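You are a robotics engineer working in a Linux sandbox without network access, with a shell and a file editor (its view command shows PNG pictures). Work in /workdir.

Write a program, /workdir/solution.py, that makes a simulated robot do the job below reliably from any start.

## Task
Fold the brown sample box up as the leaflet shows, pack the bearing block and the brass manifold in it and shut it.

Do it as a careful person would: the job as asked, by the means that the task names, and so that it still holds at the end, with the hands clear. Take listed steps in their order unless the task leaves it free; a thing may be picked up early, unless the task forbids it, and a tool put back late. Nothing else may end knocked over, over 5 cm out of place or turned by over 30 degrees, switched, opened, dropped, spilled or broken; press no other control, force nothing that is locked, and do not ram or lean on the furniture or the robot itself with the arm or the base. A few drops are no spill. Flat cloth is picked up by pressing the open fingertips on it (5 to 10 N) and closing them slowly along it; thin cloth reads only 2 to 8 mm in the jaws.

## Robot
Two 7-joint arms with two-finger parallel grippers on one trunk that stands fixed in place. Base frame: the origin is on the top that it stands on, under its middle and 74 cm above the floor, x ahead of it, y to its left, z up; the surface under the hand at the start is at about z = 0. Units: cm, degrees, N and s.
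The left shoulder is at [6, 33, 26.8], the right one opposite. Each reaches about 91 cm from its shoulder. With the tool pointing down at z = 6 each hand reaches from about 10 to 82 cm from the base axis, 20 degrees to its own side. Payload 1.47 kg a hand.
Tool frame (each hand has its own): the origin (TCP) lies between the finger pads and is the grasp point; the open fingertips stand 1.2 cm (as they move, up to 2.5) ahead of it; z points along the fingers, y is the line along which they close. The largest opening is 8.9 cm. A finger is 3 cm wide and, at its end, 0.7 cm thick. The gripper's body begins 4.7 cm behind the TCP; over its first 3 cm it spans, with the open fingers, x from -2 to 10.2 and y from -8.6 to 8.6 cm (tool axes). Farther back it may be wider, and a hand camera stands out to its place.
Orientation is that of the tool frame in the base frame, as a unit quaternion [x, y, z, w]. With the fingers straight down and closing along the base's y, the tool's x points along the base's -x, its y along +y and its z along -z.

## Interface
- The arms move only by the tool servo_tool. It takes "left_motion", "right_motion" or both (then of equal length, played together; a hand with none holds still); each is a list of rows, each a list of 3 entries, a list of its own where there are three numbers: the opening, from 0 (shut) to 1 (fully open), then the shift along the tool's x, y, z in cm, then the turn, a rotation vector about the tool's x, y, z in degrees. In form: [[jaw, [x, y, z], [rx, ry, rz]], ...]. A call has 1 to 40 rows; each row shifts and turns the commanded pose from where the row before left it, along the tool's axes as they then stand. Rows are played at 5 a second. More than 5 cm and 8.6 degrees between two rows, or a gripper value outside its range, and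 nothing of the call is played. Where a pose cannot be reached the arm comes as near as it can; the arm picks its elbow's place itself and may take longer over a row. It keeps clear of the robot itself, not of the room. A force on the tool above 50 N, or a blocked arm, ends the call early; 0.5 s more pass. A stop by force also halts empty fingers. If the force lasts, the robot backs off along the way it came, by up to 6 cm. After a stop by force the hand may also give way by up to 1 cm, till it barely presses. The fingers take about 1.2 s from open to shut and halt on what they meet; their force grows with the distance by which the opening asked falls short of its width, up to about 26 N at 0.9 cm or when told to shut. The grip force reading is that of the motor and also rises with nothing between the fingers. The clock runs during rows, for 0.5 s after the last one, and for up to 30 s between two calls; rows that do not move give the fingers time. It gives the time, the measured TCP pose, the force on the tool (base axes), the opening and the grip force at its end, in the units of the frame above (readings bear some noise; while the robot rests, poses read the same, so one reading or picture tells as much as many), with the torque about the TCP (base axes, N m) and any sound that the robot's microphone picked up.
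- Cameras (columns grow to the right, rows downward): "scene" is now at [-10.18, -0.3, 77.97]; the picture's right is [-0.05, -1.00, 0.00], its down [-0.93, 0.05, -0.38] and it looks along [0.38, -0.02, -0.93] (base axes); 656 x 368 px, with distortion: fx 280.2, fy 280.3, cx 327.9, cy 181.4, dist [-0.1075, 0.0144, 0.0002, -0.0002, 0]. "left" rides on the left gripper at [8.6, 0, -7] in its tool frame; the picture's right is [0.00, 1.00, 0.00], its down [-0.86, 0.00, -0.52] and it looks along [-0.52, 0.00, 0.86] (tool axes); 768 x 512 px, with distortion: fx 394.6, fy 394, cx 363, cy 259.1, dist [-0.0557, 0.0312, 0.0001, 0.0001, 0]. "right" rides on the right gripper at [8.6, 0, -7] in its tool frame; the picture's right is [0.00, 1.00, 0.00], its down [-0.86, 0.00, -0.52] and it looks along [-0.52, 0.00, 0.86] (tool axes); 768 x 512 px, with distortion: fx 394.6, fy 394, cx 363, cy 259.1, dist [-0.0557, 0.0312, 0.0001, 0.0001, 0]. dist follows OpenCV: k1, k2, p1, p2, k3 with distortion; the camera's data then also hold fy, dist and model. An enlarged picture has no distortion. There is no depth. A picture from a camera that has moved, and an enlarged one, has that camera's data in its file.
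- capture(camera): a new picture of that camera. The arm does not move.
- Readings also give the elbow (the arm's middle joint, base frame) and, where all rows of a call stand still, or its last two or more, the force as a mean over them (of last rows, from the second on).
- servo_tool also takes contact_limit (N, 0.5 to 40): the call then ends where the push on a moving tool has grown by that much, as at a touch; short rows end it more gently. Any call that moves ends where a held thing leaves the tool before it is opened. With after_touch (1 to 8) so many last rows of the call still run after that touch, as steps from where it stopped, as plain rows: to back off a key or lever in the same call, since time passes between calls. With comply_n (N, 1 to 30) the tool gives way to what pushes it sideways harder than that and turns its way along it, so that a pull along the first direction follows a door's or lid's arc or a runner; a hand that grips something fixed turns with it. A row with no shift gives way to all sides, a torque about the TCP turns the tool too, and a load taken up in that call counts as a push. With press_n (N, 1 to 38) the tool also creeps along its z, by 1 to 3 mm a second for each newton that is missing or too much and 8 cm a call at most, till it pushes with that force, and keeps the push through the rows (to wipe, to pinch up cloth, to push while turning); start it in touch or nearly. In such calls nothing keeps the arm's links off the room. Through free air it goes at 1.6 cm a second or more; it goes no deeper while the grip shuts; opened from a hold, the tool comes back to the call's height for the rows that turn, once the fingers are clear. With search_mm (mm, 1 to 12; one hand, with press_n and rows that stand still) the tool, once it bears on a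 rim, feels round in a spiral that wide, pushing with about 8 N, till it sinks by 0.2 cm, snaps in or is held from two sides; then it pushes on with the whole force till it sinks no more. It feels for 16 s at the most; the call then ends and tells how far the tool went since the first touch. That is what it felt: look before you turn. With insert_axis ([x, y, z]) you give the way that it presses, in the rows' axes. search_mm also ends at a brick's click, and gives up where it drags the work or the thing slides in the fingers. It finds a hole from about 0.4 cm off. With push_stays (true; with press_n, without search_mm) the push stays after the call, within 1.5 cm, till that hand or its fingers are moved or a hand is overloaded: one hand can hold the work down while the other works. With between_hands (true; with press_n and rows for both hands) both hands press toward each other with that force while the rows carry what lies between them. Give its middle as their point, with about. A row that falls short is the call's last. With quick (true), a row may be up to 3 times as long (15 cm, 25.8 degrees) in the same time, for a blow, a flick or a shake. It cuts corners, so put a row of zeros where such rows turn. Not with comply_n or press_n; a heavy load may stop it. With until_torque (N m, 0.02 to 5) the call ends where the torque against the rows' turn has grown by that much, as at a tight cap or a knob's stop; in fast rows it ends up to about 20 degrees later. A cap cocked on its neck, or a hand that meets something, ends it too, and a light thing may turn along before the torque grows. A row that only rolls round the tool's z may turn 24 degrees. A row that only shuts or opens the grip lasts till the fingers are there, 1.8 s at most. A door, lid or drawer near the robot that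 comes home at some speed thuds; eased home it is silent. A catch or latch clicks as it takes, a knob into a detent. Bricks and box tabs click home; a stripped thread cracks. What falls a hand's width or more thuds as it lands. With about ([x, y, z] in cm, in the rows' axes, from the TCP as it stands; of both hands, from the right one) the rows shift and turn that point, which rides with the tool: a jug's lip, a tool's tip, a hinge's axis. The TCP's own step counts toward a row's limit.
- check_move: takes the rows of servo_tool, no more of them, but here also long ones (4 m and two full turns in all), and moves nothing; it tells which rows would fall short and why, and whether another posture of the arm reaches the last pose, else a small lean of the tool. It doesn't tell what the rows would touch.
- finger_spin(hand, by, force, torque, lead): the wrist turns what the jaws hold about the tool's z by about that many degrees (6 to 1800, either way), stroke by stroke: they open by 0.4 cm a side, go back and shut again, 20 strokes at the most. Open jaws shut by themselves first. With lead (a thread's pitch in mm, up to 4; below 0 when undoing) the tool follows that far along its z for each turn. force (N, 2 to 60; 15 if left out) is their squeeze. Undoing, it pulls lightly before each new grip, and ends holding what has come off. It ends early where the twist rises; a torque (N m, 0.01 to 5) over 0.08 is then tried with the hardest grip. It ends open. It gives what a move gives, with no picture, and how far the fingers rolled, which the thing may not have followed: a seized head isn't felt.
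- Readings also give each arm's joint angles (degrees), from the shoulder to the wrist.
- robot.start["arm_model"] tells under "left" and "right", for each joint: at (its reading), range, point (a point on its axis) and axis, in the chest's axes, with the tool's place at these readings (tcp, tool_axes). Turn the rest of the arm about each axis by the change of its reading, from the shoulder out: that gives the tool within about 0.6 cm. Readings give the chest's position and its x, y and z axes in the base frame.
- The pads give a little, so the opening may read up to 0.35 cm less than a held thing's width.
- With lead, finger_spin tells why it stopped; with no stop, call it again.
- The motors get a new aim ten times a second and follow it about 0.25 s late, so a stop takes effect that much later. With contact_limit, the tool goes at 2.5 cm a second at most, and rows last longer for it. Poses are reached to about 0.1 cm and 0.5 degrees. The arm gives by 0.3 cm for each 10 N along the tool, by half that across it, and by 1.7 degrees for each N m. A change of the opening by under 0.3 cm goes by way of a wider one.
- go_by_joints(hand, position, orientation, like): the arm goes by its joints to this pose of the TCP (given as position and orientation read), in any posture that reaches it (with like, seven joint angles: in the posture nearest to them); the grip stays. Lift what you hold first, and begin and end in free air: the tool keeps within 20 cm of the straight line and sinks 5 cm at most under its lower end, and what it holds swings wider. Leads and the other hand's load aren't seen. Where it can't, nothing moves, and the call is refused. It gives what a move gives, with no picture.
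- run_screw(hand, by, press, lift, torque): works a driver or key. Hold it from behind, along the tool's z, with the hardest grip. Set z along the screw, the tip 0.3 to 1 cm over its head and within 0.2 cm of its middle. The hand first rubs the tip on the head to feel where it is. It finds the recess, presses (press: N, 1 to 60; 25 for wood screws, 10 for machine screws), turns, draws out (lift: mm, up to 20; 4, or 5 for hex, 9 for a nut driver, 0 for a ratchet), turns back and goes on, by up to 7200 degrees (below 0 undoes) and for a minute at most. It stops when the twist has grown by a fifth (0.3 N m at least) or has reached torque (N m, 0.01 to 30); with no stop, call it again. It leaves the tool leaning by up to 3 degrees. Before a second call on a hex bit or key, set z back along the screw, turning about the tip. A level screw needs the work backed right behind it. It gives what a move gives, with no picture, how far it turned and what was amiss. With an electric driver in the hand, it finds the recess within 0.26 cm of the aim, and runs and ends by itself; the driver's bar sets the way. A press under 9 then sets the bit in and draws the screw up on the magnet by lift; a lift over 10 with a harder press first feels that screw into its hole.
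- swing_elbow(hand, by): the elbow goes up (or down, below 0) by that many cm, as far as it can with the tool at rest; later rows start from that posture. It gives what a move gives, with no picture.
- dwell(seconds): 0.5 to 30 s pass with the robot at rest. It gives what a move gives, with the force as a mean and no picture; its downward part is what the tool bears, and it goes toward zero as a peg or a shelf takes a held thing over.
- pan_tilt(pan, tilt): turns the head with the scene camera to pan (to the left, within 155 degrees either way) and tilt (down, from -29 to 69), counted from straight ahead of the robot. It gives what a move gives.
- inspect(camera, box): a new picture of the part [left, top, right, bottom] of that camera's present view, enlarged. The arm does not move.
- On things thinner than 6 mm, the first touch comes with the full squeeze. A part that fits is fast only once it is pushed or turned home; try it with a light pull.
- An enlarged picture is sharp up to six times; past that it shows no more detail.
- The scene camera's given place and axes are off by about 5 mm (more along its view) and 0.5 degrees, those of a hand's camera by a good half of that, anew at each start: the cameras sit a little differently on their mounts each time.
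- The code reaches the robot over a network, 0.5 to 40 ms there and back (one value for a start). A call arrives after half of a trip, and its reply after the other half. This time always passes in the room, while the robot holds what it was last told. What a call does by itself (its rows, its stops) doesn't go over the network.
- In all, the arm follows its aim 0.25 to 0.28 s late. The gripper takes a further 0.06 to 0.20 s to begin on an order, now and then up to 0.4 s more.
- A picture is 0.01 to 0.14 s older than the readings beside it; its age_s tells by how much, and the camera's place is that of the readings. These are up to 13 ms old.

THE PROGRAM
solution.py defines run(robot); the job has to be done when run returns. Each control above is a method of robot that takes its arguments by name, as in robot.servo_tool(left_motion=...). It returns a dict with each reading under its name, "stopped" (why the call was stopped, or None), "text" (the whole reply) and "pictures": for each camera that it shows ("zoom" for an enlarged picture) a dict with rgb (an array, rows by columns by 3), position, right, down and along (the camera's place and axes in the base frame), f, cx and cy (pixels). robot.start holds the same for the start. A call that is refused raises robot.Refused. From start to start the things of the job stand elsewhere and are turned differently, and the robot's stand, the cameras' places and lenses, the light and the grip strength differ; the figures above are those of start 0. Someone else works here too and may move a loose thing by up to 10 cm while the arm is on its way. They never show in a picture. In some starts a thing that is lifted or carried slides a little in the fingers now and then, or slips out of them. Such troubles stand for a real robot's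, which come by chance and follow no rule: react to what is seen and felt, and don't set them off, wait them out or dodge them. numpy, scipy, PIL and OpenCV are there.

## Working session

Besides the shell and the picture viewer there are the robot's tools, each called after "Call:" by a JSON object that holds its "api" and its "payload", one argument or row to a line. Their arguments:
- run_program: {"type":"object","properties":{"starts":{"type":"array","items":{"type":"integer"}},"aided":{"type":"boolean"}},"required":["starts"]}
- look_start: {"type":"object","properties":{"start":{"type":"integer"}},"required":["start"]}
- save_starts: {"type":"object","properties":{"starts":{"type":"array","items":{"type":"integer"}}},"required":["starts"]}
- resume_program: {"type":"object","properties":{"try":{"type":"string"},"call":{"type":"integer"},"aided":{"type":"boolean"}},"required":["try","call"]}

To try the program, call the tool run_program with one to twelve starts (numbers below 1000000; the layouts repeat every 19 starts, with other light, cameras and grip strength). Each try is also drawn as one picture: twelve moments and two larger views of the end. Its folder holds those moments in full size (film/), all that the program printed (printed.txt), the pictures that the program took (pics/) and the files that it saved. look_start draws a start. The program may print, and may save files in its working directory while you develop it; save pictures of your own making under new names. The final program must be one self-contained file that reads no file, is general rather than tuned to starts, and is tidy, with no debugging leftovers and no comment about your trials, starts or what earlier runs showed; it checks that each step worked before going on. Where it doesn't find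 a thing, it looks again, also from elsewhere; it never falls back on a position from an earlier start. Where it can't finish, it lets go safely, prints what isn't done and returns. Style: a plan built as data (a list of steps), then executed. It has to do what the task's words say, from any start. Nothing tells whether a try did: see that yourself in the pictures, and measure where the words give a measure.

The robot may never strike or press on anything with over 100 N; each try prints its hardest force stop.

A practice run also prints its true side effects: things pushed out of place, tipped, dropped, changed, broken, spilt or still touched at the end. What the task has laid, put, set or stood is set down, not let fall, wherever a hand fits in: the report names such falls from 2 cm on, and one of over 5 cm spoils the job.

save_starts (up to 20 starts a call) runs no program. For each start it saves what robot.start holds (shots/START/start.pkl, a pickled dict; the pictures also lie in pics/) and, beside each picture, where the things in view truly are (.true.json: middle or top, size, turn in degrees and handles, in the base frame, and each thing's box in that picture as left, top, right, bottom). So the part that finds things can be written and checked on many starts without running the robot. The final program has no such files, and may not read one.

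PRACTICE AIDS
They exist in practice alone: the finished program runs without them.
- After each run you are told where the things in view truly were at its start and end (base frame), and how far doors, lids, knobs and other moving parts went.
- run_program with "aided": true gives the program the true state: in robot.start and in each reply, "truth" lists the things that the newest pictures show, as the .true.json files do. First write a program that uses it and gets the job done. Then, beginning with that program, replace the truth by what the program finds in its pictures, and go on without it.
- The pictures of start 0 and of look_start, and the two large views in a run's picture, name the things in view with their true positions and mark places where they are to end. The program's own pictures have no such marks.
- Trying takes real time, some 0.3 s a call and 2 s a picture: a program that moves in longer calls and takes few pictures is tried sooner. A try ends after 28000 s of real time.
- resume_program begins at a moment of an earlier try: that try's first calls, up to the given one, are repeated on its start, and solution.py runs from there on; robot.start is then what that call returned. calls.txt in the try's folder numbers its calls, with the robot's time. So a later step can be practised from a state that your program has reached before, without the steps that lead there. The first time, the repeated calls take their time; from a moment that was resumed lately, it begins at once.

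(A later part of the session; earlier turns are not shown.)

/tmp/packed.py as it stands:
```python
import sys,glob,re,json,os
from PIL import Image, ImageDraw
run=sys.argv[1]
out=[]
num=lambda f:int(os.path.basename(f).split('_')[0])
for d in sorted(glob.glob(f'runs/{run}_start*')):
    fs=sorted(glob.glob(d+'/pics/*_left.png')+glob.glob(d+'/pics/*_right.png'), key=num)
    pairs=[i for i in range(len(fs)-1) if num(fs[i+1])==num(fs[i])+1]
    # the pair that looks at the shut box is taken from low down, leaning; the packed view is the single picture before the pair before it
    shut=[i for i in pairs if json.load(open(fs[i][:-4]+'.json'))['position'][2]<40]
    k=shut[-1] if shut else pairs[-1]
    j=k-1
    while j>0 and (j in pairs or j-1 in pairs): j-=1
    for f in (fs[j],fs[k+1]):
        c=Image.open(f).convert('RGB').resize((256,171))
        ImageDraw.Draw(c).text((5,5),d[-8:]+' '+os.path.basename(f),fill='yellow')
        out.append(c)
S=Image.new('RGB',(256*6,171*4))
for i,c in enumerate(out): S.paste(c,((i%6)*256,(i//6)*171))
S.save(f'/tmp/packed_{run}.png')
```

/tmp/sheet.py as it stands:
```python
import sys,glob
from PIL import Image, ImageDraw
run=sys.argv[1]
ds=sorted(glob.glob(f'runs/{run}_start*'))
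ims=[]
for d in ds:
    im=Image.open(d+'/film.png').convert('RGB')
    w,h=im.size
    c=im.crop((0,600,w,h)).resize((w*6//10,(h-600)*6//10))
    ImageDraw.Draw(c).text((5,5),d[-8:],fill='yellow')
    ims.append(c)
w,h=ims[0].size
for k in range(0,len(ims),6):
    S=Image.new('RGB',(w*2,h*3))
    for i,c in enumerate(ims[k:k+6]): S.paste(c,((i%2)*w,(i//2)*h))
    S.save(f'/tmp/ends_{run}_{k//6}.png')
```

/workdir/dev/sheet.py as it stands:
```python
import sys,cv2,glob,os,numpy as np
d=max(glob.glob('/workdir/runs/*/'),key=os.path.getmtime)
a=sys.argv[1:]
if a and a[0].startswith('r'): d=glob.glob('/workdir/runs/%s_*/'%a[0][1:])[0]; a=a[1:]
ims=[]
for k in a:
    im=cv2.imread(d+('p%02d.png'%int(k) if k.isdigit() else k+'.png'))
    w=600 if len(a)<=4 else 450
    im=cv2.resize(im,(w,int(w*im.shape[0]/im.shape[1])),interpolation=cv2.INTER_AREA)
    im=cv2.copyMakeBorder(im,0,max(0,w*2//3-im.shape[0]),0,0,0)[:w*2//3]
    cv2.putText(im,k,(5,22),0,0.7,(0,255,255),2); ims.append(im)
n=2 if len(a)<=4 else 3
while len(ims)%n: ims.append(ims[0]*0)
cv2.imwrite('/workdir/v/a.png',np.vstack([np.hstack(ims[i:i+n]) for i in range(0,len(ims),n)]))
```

Call:
{"api": "run_program", "payload": {
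  "starts": [244,246,252,253,254,255,257,261,265,272,273,291]
}}

```text
start 244: the program ran to its end; ended at 1165 s after 667 calls; force stops 1, the hardest at 50 N; side effects: none; picture: runs/099_start244/film.png
truly, at the start (base frame, cm): brown sample box middle [5.1, 16.6, 0.2], turned -4.0 degrees; bearing block middle [50.1, -0.6, 0.9], turned 117.0 degrees; brown sample box inside top [5.1, 16.8, 0.3], turned -4.0 degrees; brass manifold middle [25.9, 45.6, 0.9], turned -89.0 degrees; leaflet middle [30.7, 16.5, 13.3], turned -95.0 degrees; stapler arm middle [34.5, -15.9, 4.1], turned to -0.0 degrees (shut 0.0, open 9.0); stapler middle [34.5, -16.0, 1.6], turned 77.0 degrees; brown sample box lid flap middle [7.6, 47.7, 0.2], turned to 0.0 degrees (shut 90.0, open 0.0)
truly, at the end (base frame, cm): brown sample box middle [15.8, -16.0, 0.2], turned 1.0 degrees
truly, parts that move: stapler arm turns from 0 (shut) to 9 (open) degrees: -0 at the start, -0 to -0 on the way, -0 at the end; brown sample box lid flap turns from 90 (shut) to 0 (open) degrees: 0 at the start, 0 to 113.5 on the way, 87.3 at the end; brown sample box right front ear turns from 90 (shut) to 0 (open) degrees: -0 at the start, -17.1 to 148.5 on the way, 89.6 at the end; brown sample box right side turns from 90 (shut) to 0 (open) degrees: -0 at the start, -0.1 to 142.4 on the way, 90.2 at the end; brown sample box right back ear turns from 90 (shut) to 0 (open) degrees: 0 at the start, -17.1 to 146.6 on the way, 89.5 at the end; brown sample box lid turns from 90 (shut) to 0 (open) degrees: 0 at the start, -0.6 to 92.5 on the way, 92.4 at the end; brown sample box back wall turns from 90 (shut) to 0 (open) degrees: -0 at the start, -0.1 to 90.5 on the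 way, 87.7 at the end; brown sample box left lid wing turns from 90 (shut) to 0 (open) degrees: 0 at the start, 0 to 155.8 on the way, 91.3 at the end
Trying to click the tabs home: stopped in row 5 (left hand): the force on the tool passed its limit at 50 N (the readings are from after the stop); the commanded pose is now the measured one.
The box is folded, packed and shut.

start 246: the program ran to its end; ended at 1064 s after 577 calls; force stops 4, the hardest at 50 N; side effects: none; picture: runs/099_start246/film.png
truly, at the start (base frame, cm): brown sample box middle [10.9, -16.6, 0.2], turned -15.0 degrees; bearing block middle [55.7, -48.2, 0.9], turned -129.0 degrees; brown sample box inside top [11.0, -16.4, 0.3], turned -15.0 degrees; brass manifold middle [25.2, 18.3, 0.9], turned 166.0 degrees; leaflet middle [45.6, -9.3, 13.3], turned -95.0 degrees; brown sample box right back ear middle [24.7, -9.1, 0.2], turned to 0.0 degrees (shut 90.0, open 0.0); stapler arm middle [39.5, -40.9, 4.1], turned to -0.0 degrees (shut 0.0, open 9.0); brown sample box right lid wing middle [26.5, 1.7, 0.2], turned to 0.0 degrees (shut 90.0, open 0.0); stapler middle [39.5, -41.0, 1.6], turned 77.0 degrees; brown sample box right side middle [22.0, -19.5, 0.2], turned to -0.0 degrees (shut 90.0, open 0.0); brown sample box lid middle [16.4, 4.0, 0.2], turned to 0.0 degrees (shut 90.0, open 0.0); brown sample box back wall middle [13.7, -6.0, 0.2], turned to -0.0 degrees (shut 90.0, open 0.0); brown sample box lid flap middle [18.9, 13.6, 0.2], turned to 0.0 degrees (shut 90.0, open 0.0); brown sample box right front ear middle [19.2, -29.9, 0.2], turned to -0.0 degrees (shut 90.0, open 0.0)
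truly, at the end (base frame, cm): brown sample box middle [23.9, -15.7, 0.2], turned 0.0 degrees; stapler arm middle [39.5, -40.9, 4.1], turned to -0.0 degrees (shut 0.0, open 9.0); brown sample box wall top middle [23.9, -23.5, 5.7], turned to 81.1 degrees (shut 90.0, open 0.0)
truly, parts that move: brown sample box right back ear turns from 90 (shut) to 0 (open) degrees: 0 at the start, -22 to 145.5 on the way, 89.5 at the end; stapler arm turns from 0 (shut) to 9 (open) degrees: -0 at the start, -0 to -0 on the way, -0 at the end; brown sample box right lid wing turns from 90 (shut) to 0 (open) degrees: 0 at the start, 0 to 156.3 on the way, 92.3 at the end; brown sample box right side turns from 90 (shut) to 0 (open) degrees: -0 at the start, -0 to 144.3 on the way, 89.9 at the end; brown sample box lid turns from 90 (shut) to 0 (open) degrees: 0 at the start, -0.7 to 91.3 on the way, 91.3 at the end; brown sample box back wall turns from 90 (shut) to 0 (open) degrees: -0 at the start, -0 to 90.5 on the way, 88.4 at the end; brown sample box lid flap turns from 90 (shut) to 0 (open) degrees: 0 at the start, 0 to 113.6 on the way, 88.5 at the end; brown sample box right front ear turns from 90 (shut) to 0 (open) degrees: -0 at the start, -22 to 148.9 on the way, 89.6 at the end
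Trying to fold up the near side wall: stopped in row 3 (right hand): the force on the tool passed its limit at 50 N (the readings are from after the stop); the commanded pose is now the measured one.
The box is folded, packed and shut.

start 252: the program ran to its end; ended at 1036 s after 570 calls; force stops 0; side effects: none; picture: runs/099_start252/film.png
truly, at the start (base frame, cm): brown sample box middle [15.6, 13.8, 0.2], turned -7.0 degrees; bearing block middle [28.4, -6.2, 0.9], turned -58.0 degrees; brown sample box inside top [15.6, 13.9, 0.3], turned -7.0 degrees; brass manifold middle [22.0, 54.8, 0.9], turned 104.0 degrees; leaflet middle [48.5, 16.0, 13.3], turned -100.0 degrees; stapler arm middle [39.5, -15.9, 4.1], turned to -0.0 degrees (shut 0.0, open 9.0); brown sample box right lid wing middle [28.5, 34.0, 0.2], turned to 0.0 degrees (shut 90.0, open 0.0); stapler middle [39.5, -16.0, 1.6], turned 77.0 degrees; brown sample box lid flap middle [19.5, 44.8, 0.2], turned to 0.0 degrees (shut 90.0, open 0.0); brown sample box lid middle [18.3, 34.9, 0.2], turned to 0.0 degrees (shut 90.0, open 0.0); brown sample box right front ear middle [25.6, 1.7, 0.2], turned to -0.0 degrees (shut 90.0, open 0.0); brown sample box right side middle [26.9, 12.3, 0.2], turned to -0.0 degrees (shut 90.0, open 0.0); brown sample box right back ear middle [28.2, 23.0, 0.2], turned to 0.0 degrees (shut 90.0, open 0.0); brown sample box back wall middle [17.0, 24.6, 0.2], turned to -0.0 degrees (shut 90.0, open 0.0); notebook middle [50.0, 66.0, 0.7], turned -82.0 degrees
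truly, at the end (base frame, cm): brown sample box middle [21.9, -16.5, 0.2], turned 1.0 degrees; brown sample box wall top middle [22.0, -24.4, 5.7], turned to 82.3 degrees (shut 90.0, open 0.0)
truly, parts that move: stapler arm turns from 0 (shut) to 9 (open) degrees: -0 at the start, -0 to -0 on the way, -0 at the end; brown sample box right lid wing turns from 90 (shut) to 0 (open) degrees: 0 at the start, 0 to 156.4 on the way, 92.2 at the end; brown sample box lid flap turns from 90 (shut) to 0 (open) degrees: 0 at the start, 0 to 113.3 on the way, 87.4 at the end; brown sample box lid turns from 90 (shut) to 0 (open) degrees: 0 at the start, -0.6 to 92.3 on the way, 92.3 at the end; brown sample box right front ear turns from 90 (shut) to 0 (open) degrees: -0 at the start, -22.4 to 147 on the way, 89.6 at the end; brown sample box right side turns from 90 (shut) to 0 (open) degrees: -0 at the start, -0 to 144.4 on the way, 90 at the end; brown sample box right back ear turns from 90 (shut) to 0 (open) degrees: 0 at the start, -22.3 to 146.3 on the way, 89.5 at the end; brown sample box back wall turns from 90 (shut) to 0 (open) degrees: -0 at the start, -0 to 90.5 on the way, 87.7 at the end
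The box is folded, packed and shut.

start 253: the simulator could not run this start; take another

start 254: the program ran to its end; ended at 1072 s after 572 calls; force stops 0; side effects: none; picture: runs/099_start254/film.png
truly, at the start (base frame, cm): brown sample box middle [23.6, 26.1, 0.2], turned -63.0 degrees; bearing block middle [25.4, -23.1, 0.9], turned -111.0 degrees; brown sample box inside top [23.7, 26.2, 0.3], turned -63.0 degrees; brass manifold middle [55.4, 48.3, 0.9], turned -168.0 degrees; leaflet middle [49.4, 8.5, 13.3], turned -134.0 degrees; brown sample box right side middle [28.8, 15.9, 0.2], turned to -0.0 degrees (shut 90.0, open 0.0); brown sample box right back ear middle [38.4, 20.9, 0.2], turned to 0.0 degrees (shut 90.0, open 0.0); brown sample box left lid wing middle [38.1, 45.2, 0.2], turned to 0.0 degrees (shut 90.0, open 0.0); brown sample box left back ear middle [27.9, 41.2, 0.2], turned to 0.0 degrees (shut 90.0, open 0.0); brown sample box lid middle [42.5, 35.9, 0.2], turned to 0.0 degrees (shut 90.0, open 0.0); brown sample box right front ear middle [19.2, 11.0, 0.2], turned to -0.0 degrees (shut 90.0, open 0.0); brown sample box back wall middle [33.3, 31.1, 0.2], turned to -0.0 degrees (shut 90.0, open 0.0); brown sample box right lid wing middle [47.5, 26.8, 0.2], turned to 0.0 degrees (shut 90.0, open 0.0); brown sample box lid flap middle [51.3, 40.4, 0.2], turned to 0.0 degrees (shut 90.0, open 0.0); stapler arm middle [20.3, -14.4, 4.1], turned to -0.0 degrees (shut 0.0, open 9.0); brown sample box left side middle [18.3, 36.2, 0.2], turned to -0.0 degrees (shut 90.0, open 0.0)
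truly, at the end (base frame, cm): brown sample box inside top [17.8, 4.6, 0.3], turned 0.0 degrees
truly, parts that move: brown sample box right side turns from 90 (shut) to 0 (open) degrees: -0 at the start, -0.1 to 144.4 on the way, 89.8 at the end; brown sample box right back ear turns from 90 (shut) to 0 (open) degrees: 0 at the start, -22.4 to 146.6 on the way, 89.5 at the end; brown sample box left lid wing turns from 90 (shut) to 0 (open) degrees: 0 at the start, 0 to 154.2 on the way, 90.7 at the end; brown sample box left back ear turns from 90 (shut) to 0 (open) degrees: 0 at the start, -27.9 to 145.7 on the way, 89.6 at the end; brown sample box lid turns from 90 (shut) to 0 (open) degrees: 0 at the start, -0.7 to 92.3 on the way, 92.3 at the end; brown sample box right front ear turns from 90 (shut) to 0 (open) degrees: -0 at the start, -22.5 to 148.1 on the way, 89.6 at the end; brown sample box back wall turns from 90 (shut) to 0 (open) degrees: -0 at the start, -0.1 to 90.5 on the way, 87.7 at the end; brown sample box right lid wing turns from 90 (shut) to 0 (open) degrees: 0 at the start, 0 to 157.9 on the way, 92.8 at the end
The box is folded, packed and shut.

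start 255: the program ran to its end; ended at 1004 s after 552 calls; force stops 1, the hardest at 50 N; side effects: none; picture: runs/099_start255/film.png
truly, at the start (base frame, cm): brown sample box middle [16.5, -2.4, 0.2], turned 7.0 degrees; bearing block middle [57.7, -10.8, 0.9], turned 13.0 degrees; brown sample box inside top [16.5, -2.3, 0.3], turned 7.0 degrees; brass manifold middle [24.2, 43.5, 0.9], turned -47.0 degrees; stapler arm middle [39.5, -20.9, 4.1], turned to -0.0 degrees (shut 0.0, open 9.0); stapler middle [39.5, -21.0, 1.6], turned 77.0 degrees; leaflet middle [40.1, 11.9, 13.3], turned -85.0 degrees; brown sample box right front ear middle [29.2, -11.7, 0.2], turned to -0.0 degrees (shut 90.0, open 0.0); brown sample box right side middle [27.9, -1.0, 0.2], turned to -0.0 degrees (shut 90.0, open 0.0); brown sample box right lid wing middle [24.1, 20.3, 0.2], turned to 0.0 degrees (shut 90.0, open 0.0); brown sample box right back ear middle [26.5, 9.6, 0.2], turned to 0.0 degrees (shut 90.0, open 0.0); brown sample box lid flap middle [12.6, 28.6, 0.2], turned to 0.0 degrees (shut 90.0, open 0.0); brown sample box wall top middle [18.3, -16.4, 0.2], turned to -0.0 degrees (shut 90.0, open 0.0); brown sample box inner wall middle [18.6, -19.4, 0.2], turned to -0.0 degrees (shut 90.0, open 0.0); brown sample box front wall middle [17.9, -13.3, 0.2], turned to -0.0 degrees (shut 90.0, open 0.0); brown sample box lid middle [13.9, 18.7, 0.2], turned to 0.0 degrees (shut 90.0, open 0.0)
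truly, at the end (base frame, cm): brown sample box middle [22.0, -16.5, 0.2], turned 1.0 degrees; brown sample box wall top middle [22.2, -24.4, 5.7], turned to 82.2 degrees (shut 90.0, open 0.0)
truly, parts that move: stapler arm turns from 0 (shut) to 9 (open) degrees: -0 at the start, -0 to -0 on the way, -0 at the end; brown sample box right front ear turns from 90 (shut) to 0 (open) degrees: -0 at the start, -17.5 to 146.9 on the way, 89.6 at the end; brown sample box right side turns from 90 (shut) to 0 (open) degrees: -0 at the start, -0 to 142.6 on the way, 90 at the end; brown sample box right lid wing turns from 90 (shut) to 0 (open) degrees: 0 at the start, 0 to 155.7 on the way, 92 at the end; brown sample box right back ear turns from 90 (shut) to 0 (open) degrees: 0 at the start, -17.5 to 147.6 on the way, 89.5 at the end; brown sample box lid flap turns from 90 (shut) to 0 (open) degrees: 0 at the start, 0 to 111.9 on the way, 88.2 at the end; brown sample box wall top turns from 90 (shut) to 0 (open) degrees: -0 at the start, -0 to 98 on the way, 82.2 at the end; brown sample box inner wall turns from 90 (shut) to 0 (open) degrees: -0 at the start, -0 to 108.1 on the way, 97 at the end
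The box is folded, packed and shut.

start 257: the program ran to its end; ended at 1165 s after 656 calls; force stops 2, the hardest at 50 N; side effects: none; picture: runs/099_start257/film.png
truly, at the start (base frame, cm): brown sample box middle [15.3, -13.6, 0.2], turned 2.0 degrees; bearing block middle [59.3, -10.3, 0.9], turned 134.0 degrees; brown sample box inside top [15.3, -13.4, 0.3], turned 2.0 degrees; brass manifold middle [30.4, 34.0, 0.9], turned 74.0 degrees; stapler arm middle [39.5, -30.9, 4.1], turned to -0.0 degrees (shut 0.0, open 9.0); leaflet middle [41.2, 0.6, 13.3], turned -95.0 degrees; stapler middle [39.5, -31.0, 1.6], turned 77.0 degrees; brown sample box right lid wing middle [24.7, 8.5, 0.2], turned to 0.0 degrees (shut 90.0, open 0.0); brown sample box right back ear middle [26.2, -2.4, 0.2], turned to 0.0 degrees (shut 90.0, open 0.0); brown sample box right front ear middle [27.1, -23.9, 0.2], turned to -0.0 degrees (shut 90.0, open 0.0); brown sample box lid middle [14.4, 7.7, 0.2], turned to 0.0 degrees (shut 90.0, open 0.0); brown sample box right side middle [26.7, -13.1, 0.2], turned to -0.0 degrees (shut 90.0, open 0.0); brown sample box back wall middle [14.8, -2.7, 0.2], turned to -0.0 degrees (shut 90.0, open 0.0); brown sample box lid flap middle [14.0, 17.6, 0.2], turned to 0.0 degrees (shut 90.0, open 0.0)
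truly, at the end (base frame, cm): brown sample box middle [17.9, -16.3, 0.2], turned 1.0 degrees; stapler arm middle [39.4, -30.9, 4.1], turned to -0.0 degrees (shut 0.0, open 9.0); brown sample box wall top middle [18.1, -24.2, 5.7], turned to 82.3 degrees (shut 90.0, open 0.0)
truly, parts that move: stapler arm turns from 0 (shut) to 9 (open) degrees: -0 at the start, -0 to -0 on the way, -0 at the end; brown sample box right lid wing turns from 90 (shut) to 0 (open) degrees: 0 at the start, 0 to 159.5 on the way, 93.6 at the end; brown sample box right back ear turns from 90 (shut) to 0 (open) degrees: 0 at the start, -20.8 to 146.8 on the way, 89.5 at the end; brown sample box right front ear turns from 90 (shut) to 0 (open) degrees: -0 at the start, -20.8 to 146.8 on the way, 89.6 at the end; brown sample box lid turns from 90 (shut) to 0 (open) degrees: 0 at the start, -0.6 to 92.2 on the way, 92.2 at the end; brown sample box right side turns from 90 (shut) to 0 (open) degrees: -0 at the start, -0 to 143.8 on the way, 90.1 at the end; brown sample box back wall turns from 90 (shut) to 0 (open) degrees: -0 at the start, -0.2 to 90.4 on the way, 87.7 at the end; brown sample box lid flap turns from 90 (shut) to 0 (open) degrees: 0 at the start, 0 to 113.5 on the way, 87.6 at the end
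The box is folded, packed and shut.

start 261: the program ran to its end; ended at 1060 s after 568 calls; force stops 3, the hardest at 50 N; side effects: none; picture: runs/099_start261/film.png
truly, at the start (base frame, cm): brown sample box middle [9.9, -17.8, 0.2], turned 3.0 degrees; brown sample box inside top [9.9, -17.7, 0.3], turned 3.0 degrees; brass manifold middle [26.5, 24.6, 0.9], turned -21.0 degrees; stapler arm middle [39.5, -40.9, 4.1], turned to -0.0 degrees (shut 0.0, open 9.0); stapler middle [39.5, -41.0, 1.6], turned 77.0 degrees; leaflet middle [38.6, -6.1, 13.3], turned -101.0 degrees; brown sample box right front ear middle [21.9, -27.9, 0.2], turned to -0.0 degrees (shut 90.0, open 0.0); brown sample box right side middle [21.3, -17.2, 0.2], turned to -0.0 degrees (shut 90.0, open 0.0); brown sample box right lid wing middle [18.9, 4.4, 0.2], turned to 0.0 degrees (shut 90.0, open 0.0); brown sample box right back ear middle [20.6, -6.4, 0.2], turned to 0.0 degrees (shut 90.0, open 0.0); brown sample box wall top middle [10.7, -31.8, 0.2], turned to -0.0 degrees (shut 90.0, open 0.0); brown sample box front wall middle [10.5, -28.7, 0.2], turned to -0.0 degrees (shut 90.0, open 0.0); brown sample box inner wall middle [10.9, -34.9, 0.2], turned to -0.0 degrees (shut 90.0, open 0.0); brown sample box lid middle [8.7, 3.5, 0.2], turned to 0.0 degrees (shut 90.0, open 0.0); brown sample box lid flap middle [8.1, 13.4, 0.2], turned to 0.0 degrees (shut 90.0, open 0.0)
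truly, at the end (base frame, cm): brown sample box middle [13.9, -16.6, 0.2], turned 0.0 degrees; brown sample box inside top [13.9, -16.5, 0.3], turned 0.0 degrees; stapler arm middle [39.5, -40.9, 4.1], turned to -0.0 degrees (shut 0.0, open 9.0)
truly, parts that move: stapler arm turns from 0 (shut) to 9 (open) degrees: -0 at the start, -0 to -0 on the way, -0 at the end; brown sample box right front ear turns from 90 (shut) to 0 (open) degrees: -0 at the start, -21.3 to 147.2 on the way, 89.6 at the end; brown sample box right side turns from 90 (shut) to 0 (open) degrees: -0 at the start, -0 to 144 on the way, 89.9 at the end; brown sample box right lid wing turns from 90 (shut) to 0 (open) degrees: 0 at the start, 0 to 158.1 on the way, 92.8 at the end; brown sample box right back ear turns from 90 (shut) to 0 (open) degrees: 0 at the start, -21.2 to 147.8 on the way, 89.5 at the end; brown sample box wall top turns from 90 (shut) to 0 (open) degrees: -0 at the start, -0.4 to 98.2 on the way, 86.4 at the end; brown sample box front wall turns from 90 (shut) to 0 (open) degrees: -0 at the start, -0.1 to 91.8 on the way, 89.5 at the end; brown sample box inner wall turns from 90 (shut) to 0 (open) degrees: -0 at the start, -0 to 109.2 on the way, 92.8 at the end
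The box is folded, packed and shut.

start 265: the program ran to its end; ended at 1025 s after 553 calls; force stops 2, the hardest at 50 N; side effects: none; picture: runs/099_start265/film.png
truly, at the start (base frame, cm): brown sample box middle [10.9, -16.6, 0.2], turned -15.0 degrees; bearing block middle [55.7, -48.2, 0.9], turned -129.0 degrees; brown sample box inside top [11.0, -16.4, 0.3], turned -15.0 degrees; brass manifold middle [25.2, 18.3, 0.9], turned 166.0 degrees; leaflet middle [45.6, -9.3, 13.3], turned -95.0 degrees; stapler arm middle [39.5, -40.9, 4.1], turned to -0.0 degrees (shut 0.0, open 9.0); brown sample box right lid wing middle [26.5, 1.7, 0.2], turned to 0.0 degrees (shut 90.0, open 0.0); brown sample box right back ear middle [24.7, -9.1, 0.2], turned to 0.0 degrees (shut 90.0, open 0.0); stapler middle [39.5, -41.0, 1.6], turned 77.0 degrees; brown sample box right side middle [22.0, -19.5, 0.2], turned to -0.0 degrees (shut 90.0, open 0.0); brown sample box lid middle [16.4, 4.0, 0.2], turned to 0.0 degrees (shut 90.0, open 0.0); brown sample box back wall middle [13.7, -6.0, 0.2], turned to -0.0 degrees (shut 90.0, open 0.0); brown sample box lid flap middle [18.9, 13.6, 0.2], turned to 0.0 degrees (shut 90.0, open 0.0); brown sample box right front ear middle [19.2, -29.9, 0.2], turned to -0.0 degrees (shut 90.0, open 0.0)
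truly, at the end (base frame, cm): brown sample box middle [23.9, -16.1, 0.2], turned 0.0 degrees; stapler arm middle [39.5, -40.9, 4.1], turned to -0.0 degrees (shut 0.0, open 9.0); brown sample box wall top middle [23.9, -24.0, 5.7], turned to 82.6 degrees (shut 90.0, open 0.0)
truly, parts that move: stapler arm turns from 0 (shut) to 9 (open) degrees: -0 at the start, -0 to -0 on the way, -0 at the end; brown sample box right lid wing turns from 90 (shut) to 0 (open) degrees: 0 at the start, 0 to 159.8 on the way, 93.9 at the end; brown sample box right back ear turns from 90 (shut) to 0 (open) degrees: 0 at the start, -22 to 148 on the way, 89.5 at the end; brown sample box right side turns from 90 (shut) to 0 (open) degrees: -0 at the start, -0 to 144.3 on the way, 90 at the end; brown sample box lid turns from 90 (shut) to 0 (open) degrees: 0 at the start, -0.9 to 92.2 on the way, 92.2 at the end; brown sample box back wall turns from 90 (shut) to 0 (open) degrees: -0 at the start, -0.1 to 90.5 on the way, 87.7 at the end; brown sample box lid flap turns from 90 (shut) to 0 (open) degrees: 0 at the start, 0 to 112.9 on the way, 87.6 at the end; brown sample box right front ear turns from 90 (shut) to 0 (open) degrees: -0 at the start, -22 to 149.9 on the way, 89.6 at the end
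The box is folded, packed and shut.

start 272: the simulator could not run this start; take another

start 273: the program ran to its end; ended at 1313 s after 755 calls; force stops 1, the hardest at 50 N; side effects: none; picture: runs/099_start273/film.png
truly, at the start (base frame, cm): brown sample box middle [23.6, 26.1, 0.2], turned -63.0 degrees; bearing block middle [25.4, -23.1, 0.9], turned -111.0 degrees; brown sample box inside top [23.7, 26.2, 0.3], turned -63.0 degrees; brass manifold middle [55.4, 48.3, 0.9], turned -168.0 degrees; leaflet middle [49.4, 8.5, 13.3], turned -134.0 degrees; brown sample box left lid wing middle [38.1, 45.2, 0.2], turned to 0.0 degrees (shut 90.0, open 0.0); brown sample box lid middle [42.5, 35.9, 0.2], turned to 0.0 degrees (shut 90.0, open 0.0); brown sample box lid flap middle [51.3, 40.4, 0.2], turned to 0.0 degrees (shut 90.0, open 0.0); brown sample box left back ear middle [27.9, 41.2, 0.2], turned to 0.0 degrees (shut 90.0, open 0.0); brown sample box back wall middle [33.3, 31.1, 0.2], turned to -0.0 degrees (shut 90.0, open 0.0); brown sample box right back ear middle [38.4, 20.9, 0.2], turned to 0.0 degrees (shut 90.0, open 0.0); brown sample box right side middle [28.8, 15.9, 0.2], turned to -0.0 degrees (shut 90.0, open 0.0); brown sample box right lid wing middle [47.5, 26.8, 0.2], turned to 0.0 degrees (shut 90.0, open 0.0); brown sample box left side middle [18.3, 36.2, 0.2], turned to -0.0 degrees (shut 90.0, open 0.0); stapler arm middle [20.3, -14.4, 4.1], turned to -0.0 degrees (shut 0.0, open 9.0); brown sample box right front ear middle [19.2, 11.0, 0.2], turned to -0.0 degrees (shut 90.0, open 0.0)
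truly, at the end (base frame, cm): brown sample box middle [23.9, 15.7, 0.2], turned 2.0 degrees
truly, parts that move: brown sample box left lid wing turns from 90 (shut) to 0 (open) degrees: 0 at the start, 0 to 154.7 on the way, 91.1 at the end; brown sample box lid turns from 90 (shut) to 0 (open) degrees: 0 at the start, -0.6 to 92 on the way, 91.9 at the end; brown sample box lid flap turns from 90 (shut) to 0 (open) degrees: 0 at the start, 0 to 112.4 on the way, 87.8 at the end; brown sample box left back ear turns from 90 (shut) to 0 (open) degrees: 0 at the start, -27.9 to 146.2 on the way, 89.5 at the end; brown sample box back wall turns from 90 (shut) to 0 (open) degrees: -0 at the start, -0.1 to 90.4 on the way, 87.7 at the end; brown sample box right back ear turns from 90 (shut) to 0 (open) degrees: 0 at the start, -17.3 to 148.5 on the way, 89.5 at the end; brown sample box right side turns from 90 (shut) to 0 (open) degrees: -0 at the start, -0 to 142.5 on the way, 90 at the end; brown sample box right lid wing turns from 90 (shut) to 0 (open) degrees: 0 at the start, 0 to 157.9 on the way, 93.1 at the end
Trying to fold up the near side wall: stopped in row 3 (right hand): the force on the tool passed its limit at 50 N (the readings are from after the stop); the commanded pose is now the measured one.
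Trying to push the box aside: the box is still in the way.
The box is folded, packed and shut.

start 291: the program ran to its end; ended at 1144 s after 632 calls; force stops 0; side effects: none; picture: runs/099_start291/film.png
truly, at the start (base frame, cm): brown sample box middle [24.7, 29.7, 0.2], turned -36.0 degrees; bearing block middle [36.7, -20.9, 0.9], turned 55.0 degrees; brown sample box inside top [24.8, 29.8, 0.3], turned -36.0 degrees; brass manifold middle [58.8, 42.0, 0.9], turned -41.0 degrees; leaflet middle [46.1, 9.1, 13.3], turned -133.0 degrees; brown sample box lid middle [37.1, 47.0, 0.2], turned to 0.0 degrees (shut 90.0, open 0.0); brown sample box right lid wing middle [45.7, 41.3, 0.2], turned to 0.0 degrees (shut 90.0, open 0.0); brown sample box lid flap middle [42.9, 55.1, 0.2], turned to 0.0 degrees (shut 90.0, open 0.0); brown sample box left lid wing middle [28.9, 53.3, 0.2], turned to 0.0 degrees (shut 90.0, open 0.0); brown sample box back wall middle [31.1, 38.6, 0.2], turned to -0.0 degrees (shut 90.0, open 0.0); brown sample box right back ear middle [40.3, 31.8, 0.2], turned to 0.0 degrees (shut 90.0, open 0.0); brown sample box right front ear middle [27.8, 14.3, 0.2], turned to -0.0 degrees (shut 90.0, open 0.0); brown sample box right side middle [34.0, 23.0, 0.2], turned to -0.0 degrees (shut 90.0, open 0.0); stapler arm middle [20.3, -14.4, 4.1], turned to -0.0 degrees (shut 0.0, open 9.0); stapler middle [20.2, -14.5, 1.6], turned 32.0 degrees; brown sample box front wall middle [18.4, 20.8, 0.2], turned to -0.0 degrees (shut 90.0, open 0.0)
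truly, at the end (base frame, cm): 
truly, parts that move: brown sample box lid turns from 90 (shut) to 0 (open) degrees: 0 at the start, -0.7 to 92 on the way, 92 at the end; brown sample box right lid wing turns from 90 (shut) to 0 (open) degrees: 0 at the start, 0 to 157.6 on the way, 92.7 at the end; brown sample box lid flap turns from 90 (shut) to 0 (open) degrees: 0 at the start, 0 to 113.1 on the way, 87.7 at the end; brown sample box left lid wing turns from 90 (shut) to 0 (open) degrees: 0 at the start, 0 to 154.6 on the way, 90.6 at the end; brown sample box back wall turns from 90 (shut) to 0 (open) degrees: -0 at the start, -0 to 90.5 on the way, 87.7 at the end; brown sample box right back ear turns from 90 (shut) to 0 (open) degrees: 0 at the start, -16.2 to 147.4 on the way, 89.5 at the end; brown sample box right front ear turns from 90 (shut) to 0 (open) degrees: -0 at the start, -16.2 to 147 on the way, 89.6 at the end; brown sample box right side turns from 90 (shut) to 0 (open) degrees: -0 at the start, -0 to 142.1 on the way, 89.9 at the end
Trying to roll the inner wall over the ears: the ears hold the inner wall up.
The box is folded, packed and shut.
```

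```bash
cd /workdir; cmp solution.py /tmp/final_099.py && cmp solution.py runs/099_start291/solution.py && echo same; ls -d runs/099_*; ls -la runs/099_start253 runs/099_start272 2>&1 | head -20; for n in 253 272; do tail -n 3 runs/099_start$n/calls.txt runs/099_start$n/printed.txt 2>/dev/null; done; grep -n "#D\|log(\|show(\|told(\|keep(\|open(\|pickle\|truth" solution.py | head
```

```text
same
runs/099_start244
runs/099_start246
runs/099_start252
runs/099_start254
runs/099_start255
runs/099_start257
runs/099_start261
runs/099_start265
runs/099_start273
runs/099_start291
ls: cannot access 'runs/099_start253': No such file or directory
ls: cannot access 'runs/099_start272': No such file or directory
331:        logs, light = np.log(rgb + 4), rgb[..., 1]
```

```bash
cd /workdir; cmp solution.py runs/099_start291/solution.py && echo same; timeout 200 python /tmp/sheet.py 099; timeout 200 python /tmp/packed.py 099; ls -la /tmp/packed_099* /tmp/ends_099*
```

```text
same
-rw-r--r-- 1 agent agent 1197860 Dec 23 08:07 /tmp/ends_099_0.png
-rw-r--r-- 1 agent agent  825519 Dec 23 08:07 /tmp/ends_099_1.png
-rw-r--r-- 1 agent agent 1189011 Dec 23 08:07 /tmp/packed_099.png
```

View /tmp/packed_099.png

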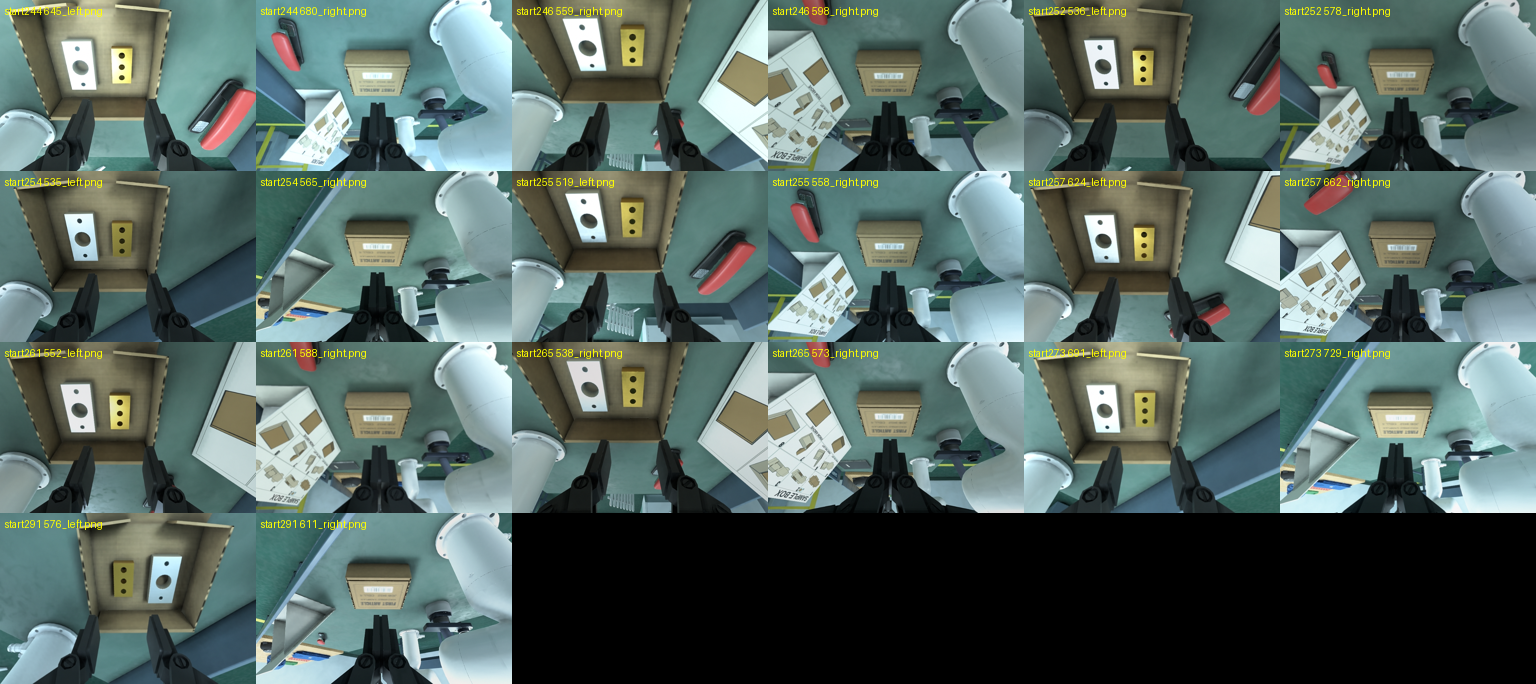

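View /tmp/ends_099_0.png

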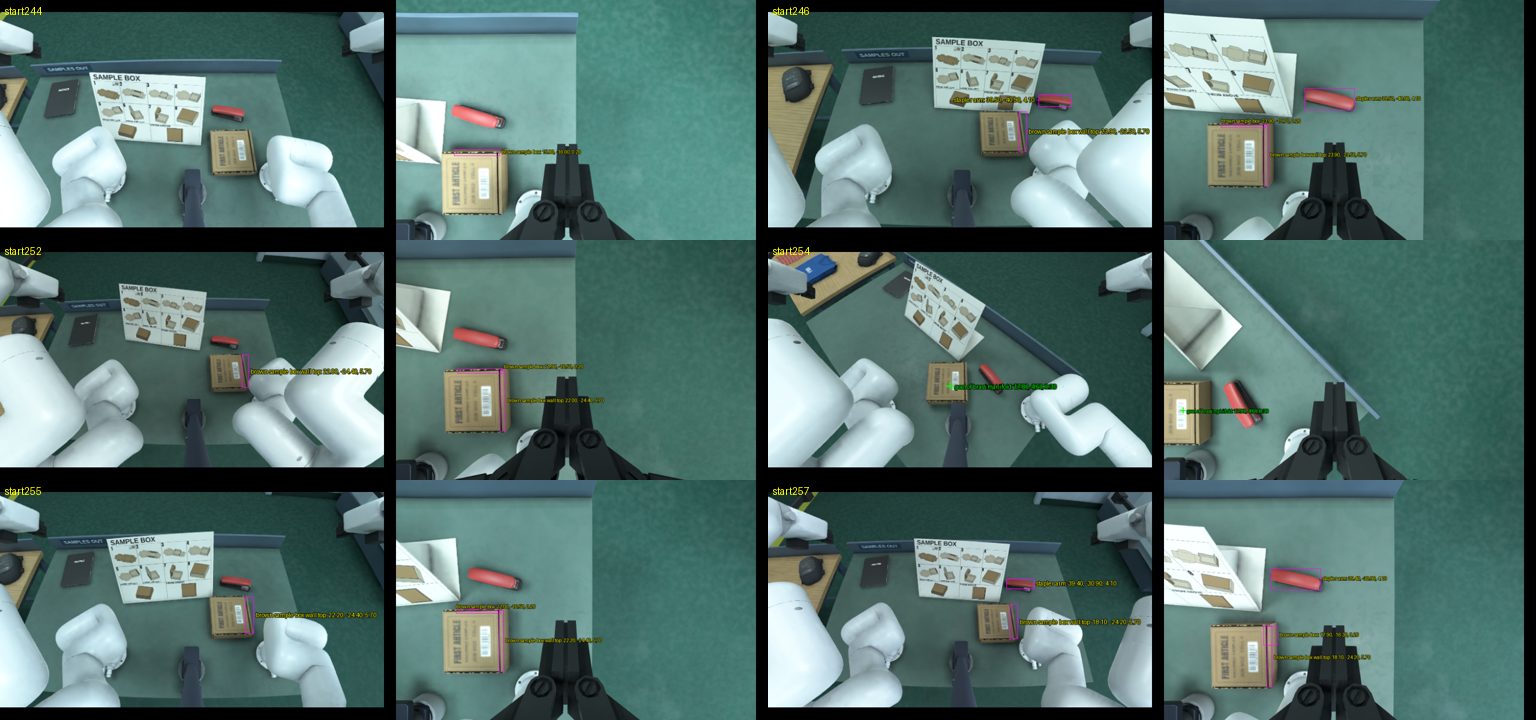

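View /tmp/ends_099_1.png

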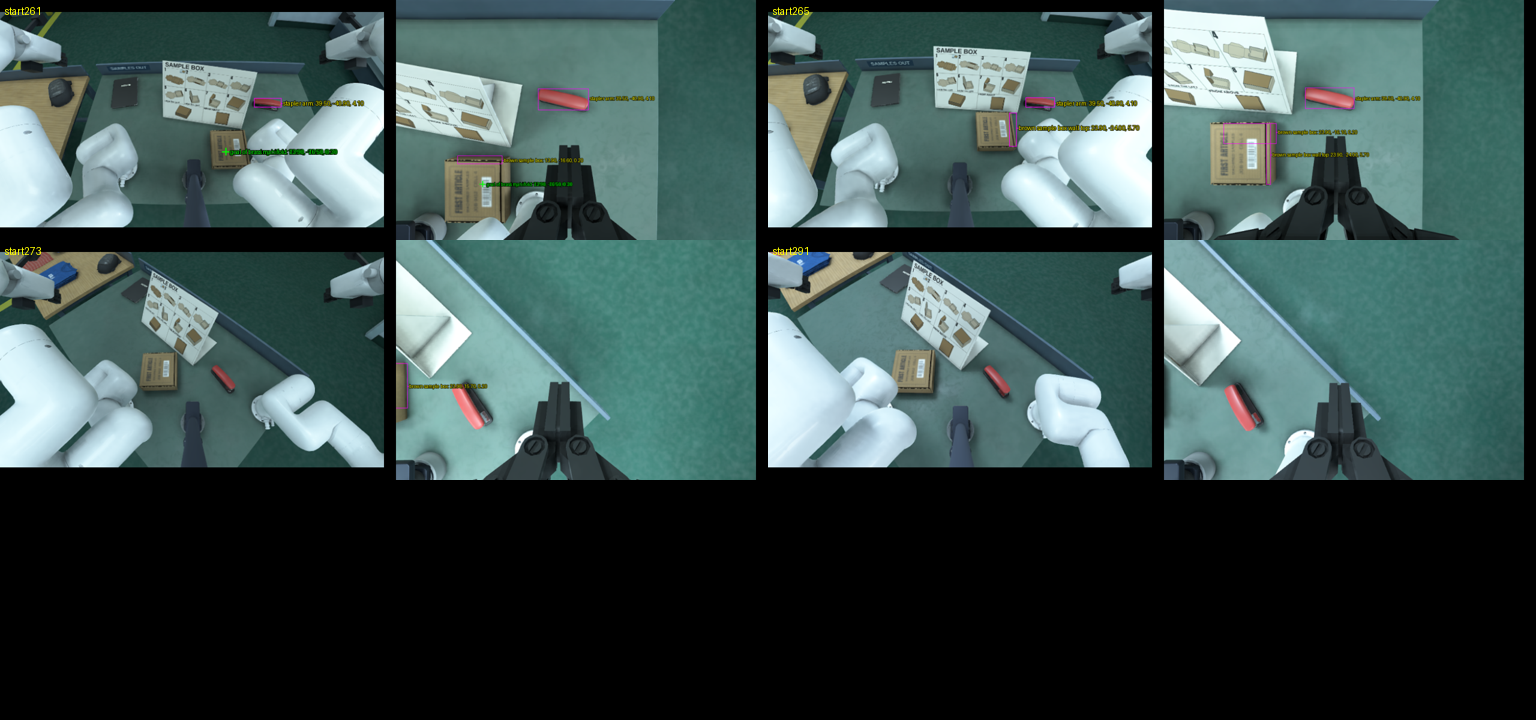

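```bash
cd /workdir; ls runs/099_start246; for d in runs/099_start*; do echo "== $d"; tail -n 1 $d/printed.txt; grep -ihE "hardest|side effect" $d/*.txt | head -3; grep -icE "slip|dropp|fell" $d/printed.txt; done; grep -ihE "force|stop" runs/099_start246/calls.txt | head -12; python -m py_compile solution.py && echo compiles
```

```text
calls.txt
film
film.png
pics
printed.txt
solution.py
== runs/099_start244
The box is folded, packed and shut.
0
== runs/099_start246
The box is folded, packed and shut.
0
== runs/099_start252
The box is folded, packed and shut.
0
== runs/099_start254
The box is folded, packed and shut.
0
== runs/099_start255
The box is folded, packed and shut.
0
== runs/099_start257
The box is folded, packed and shut.
0
== runs/099_start261
The box is folded, packed and shut.
0
== runs/099_start265
The box is folded, packed and shut.
0
== runs/099_start273
The box is folded, packed and shut.
0
== runs/099_start291
The box is folded, packed and shut.
0
compiles
```

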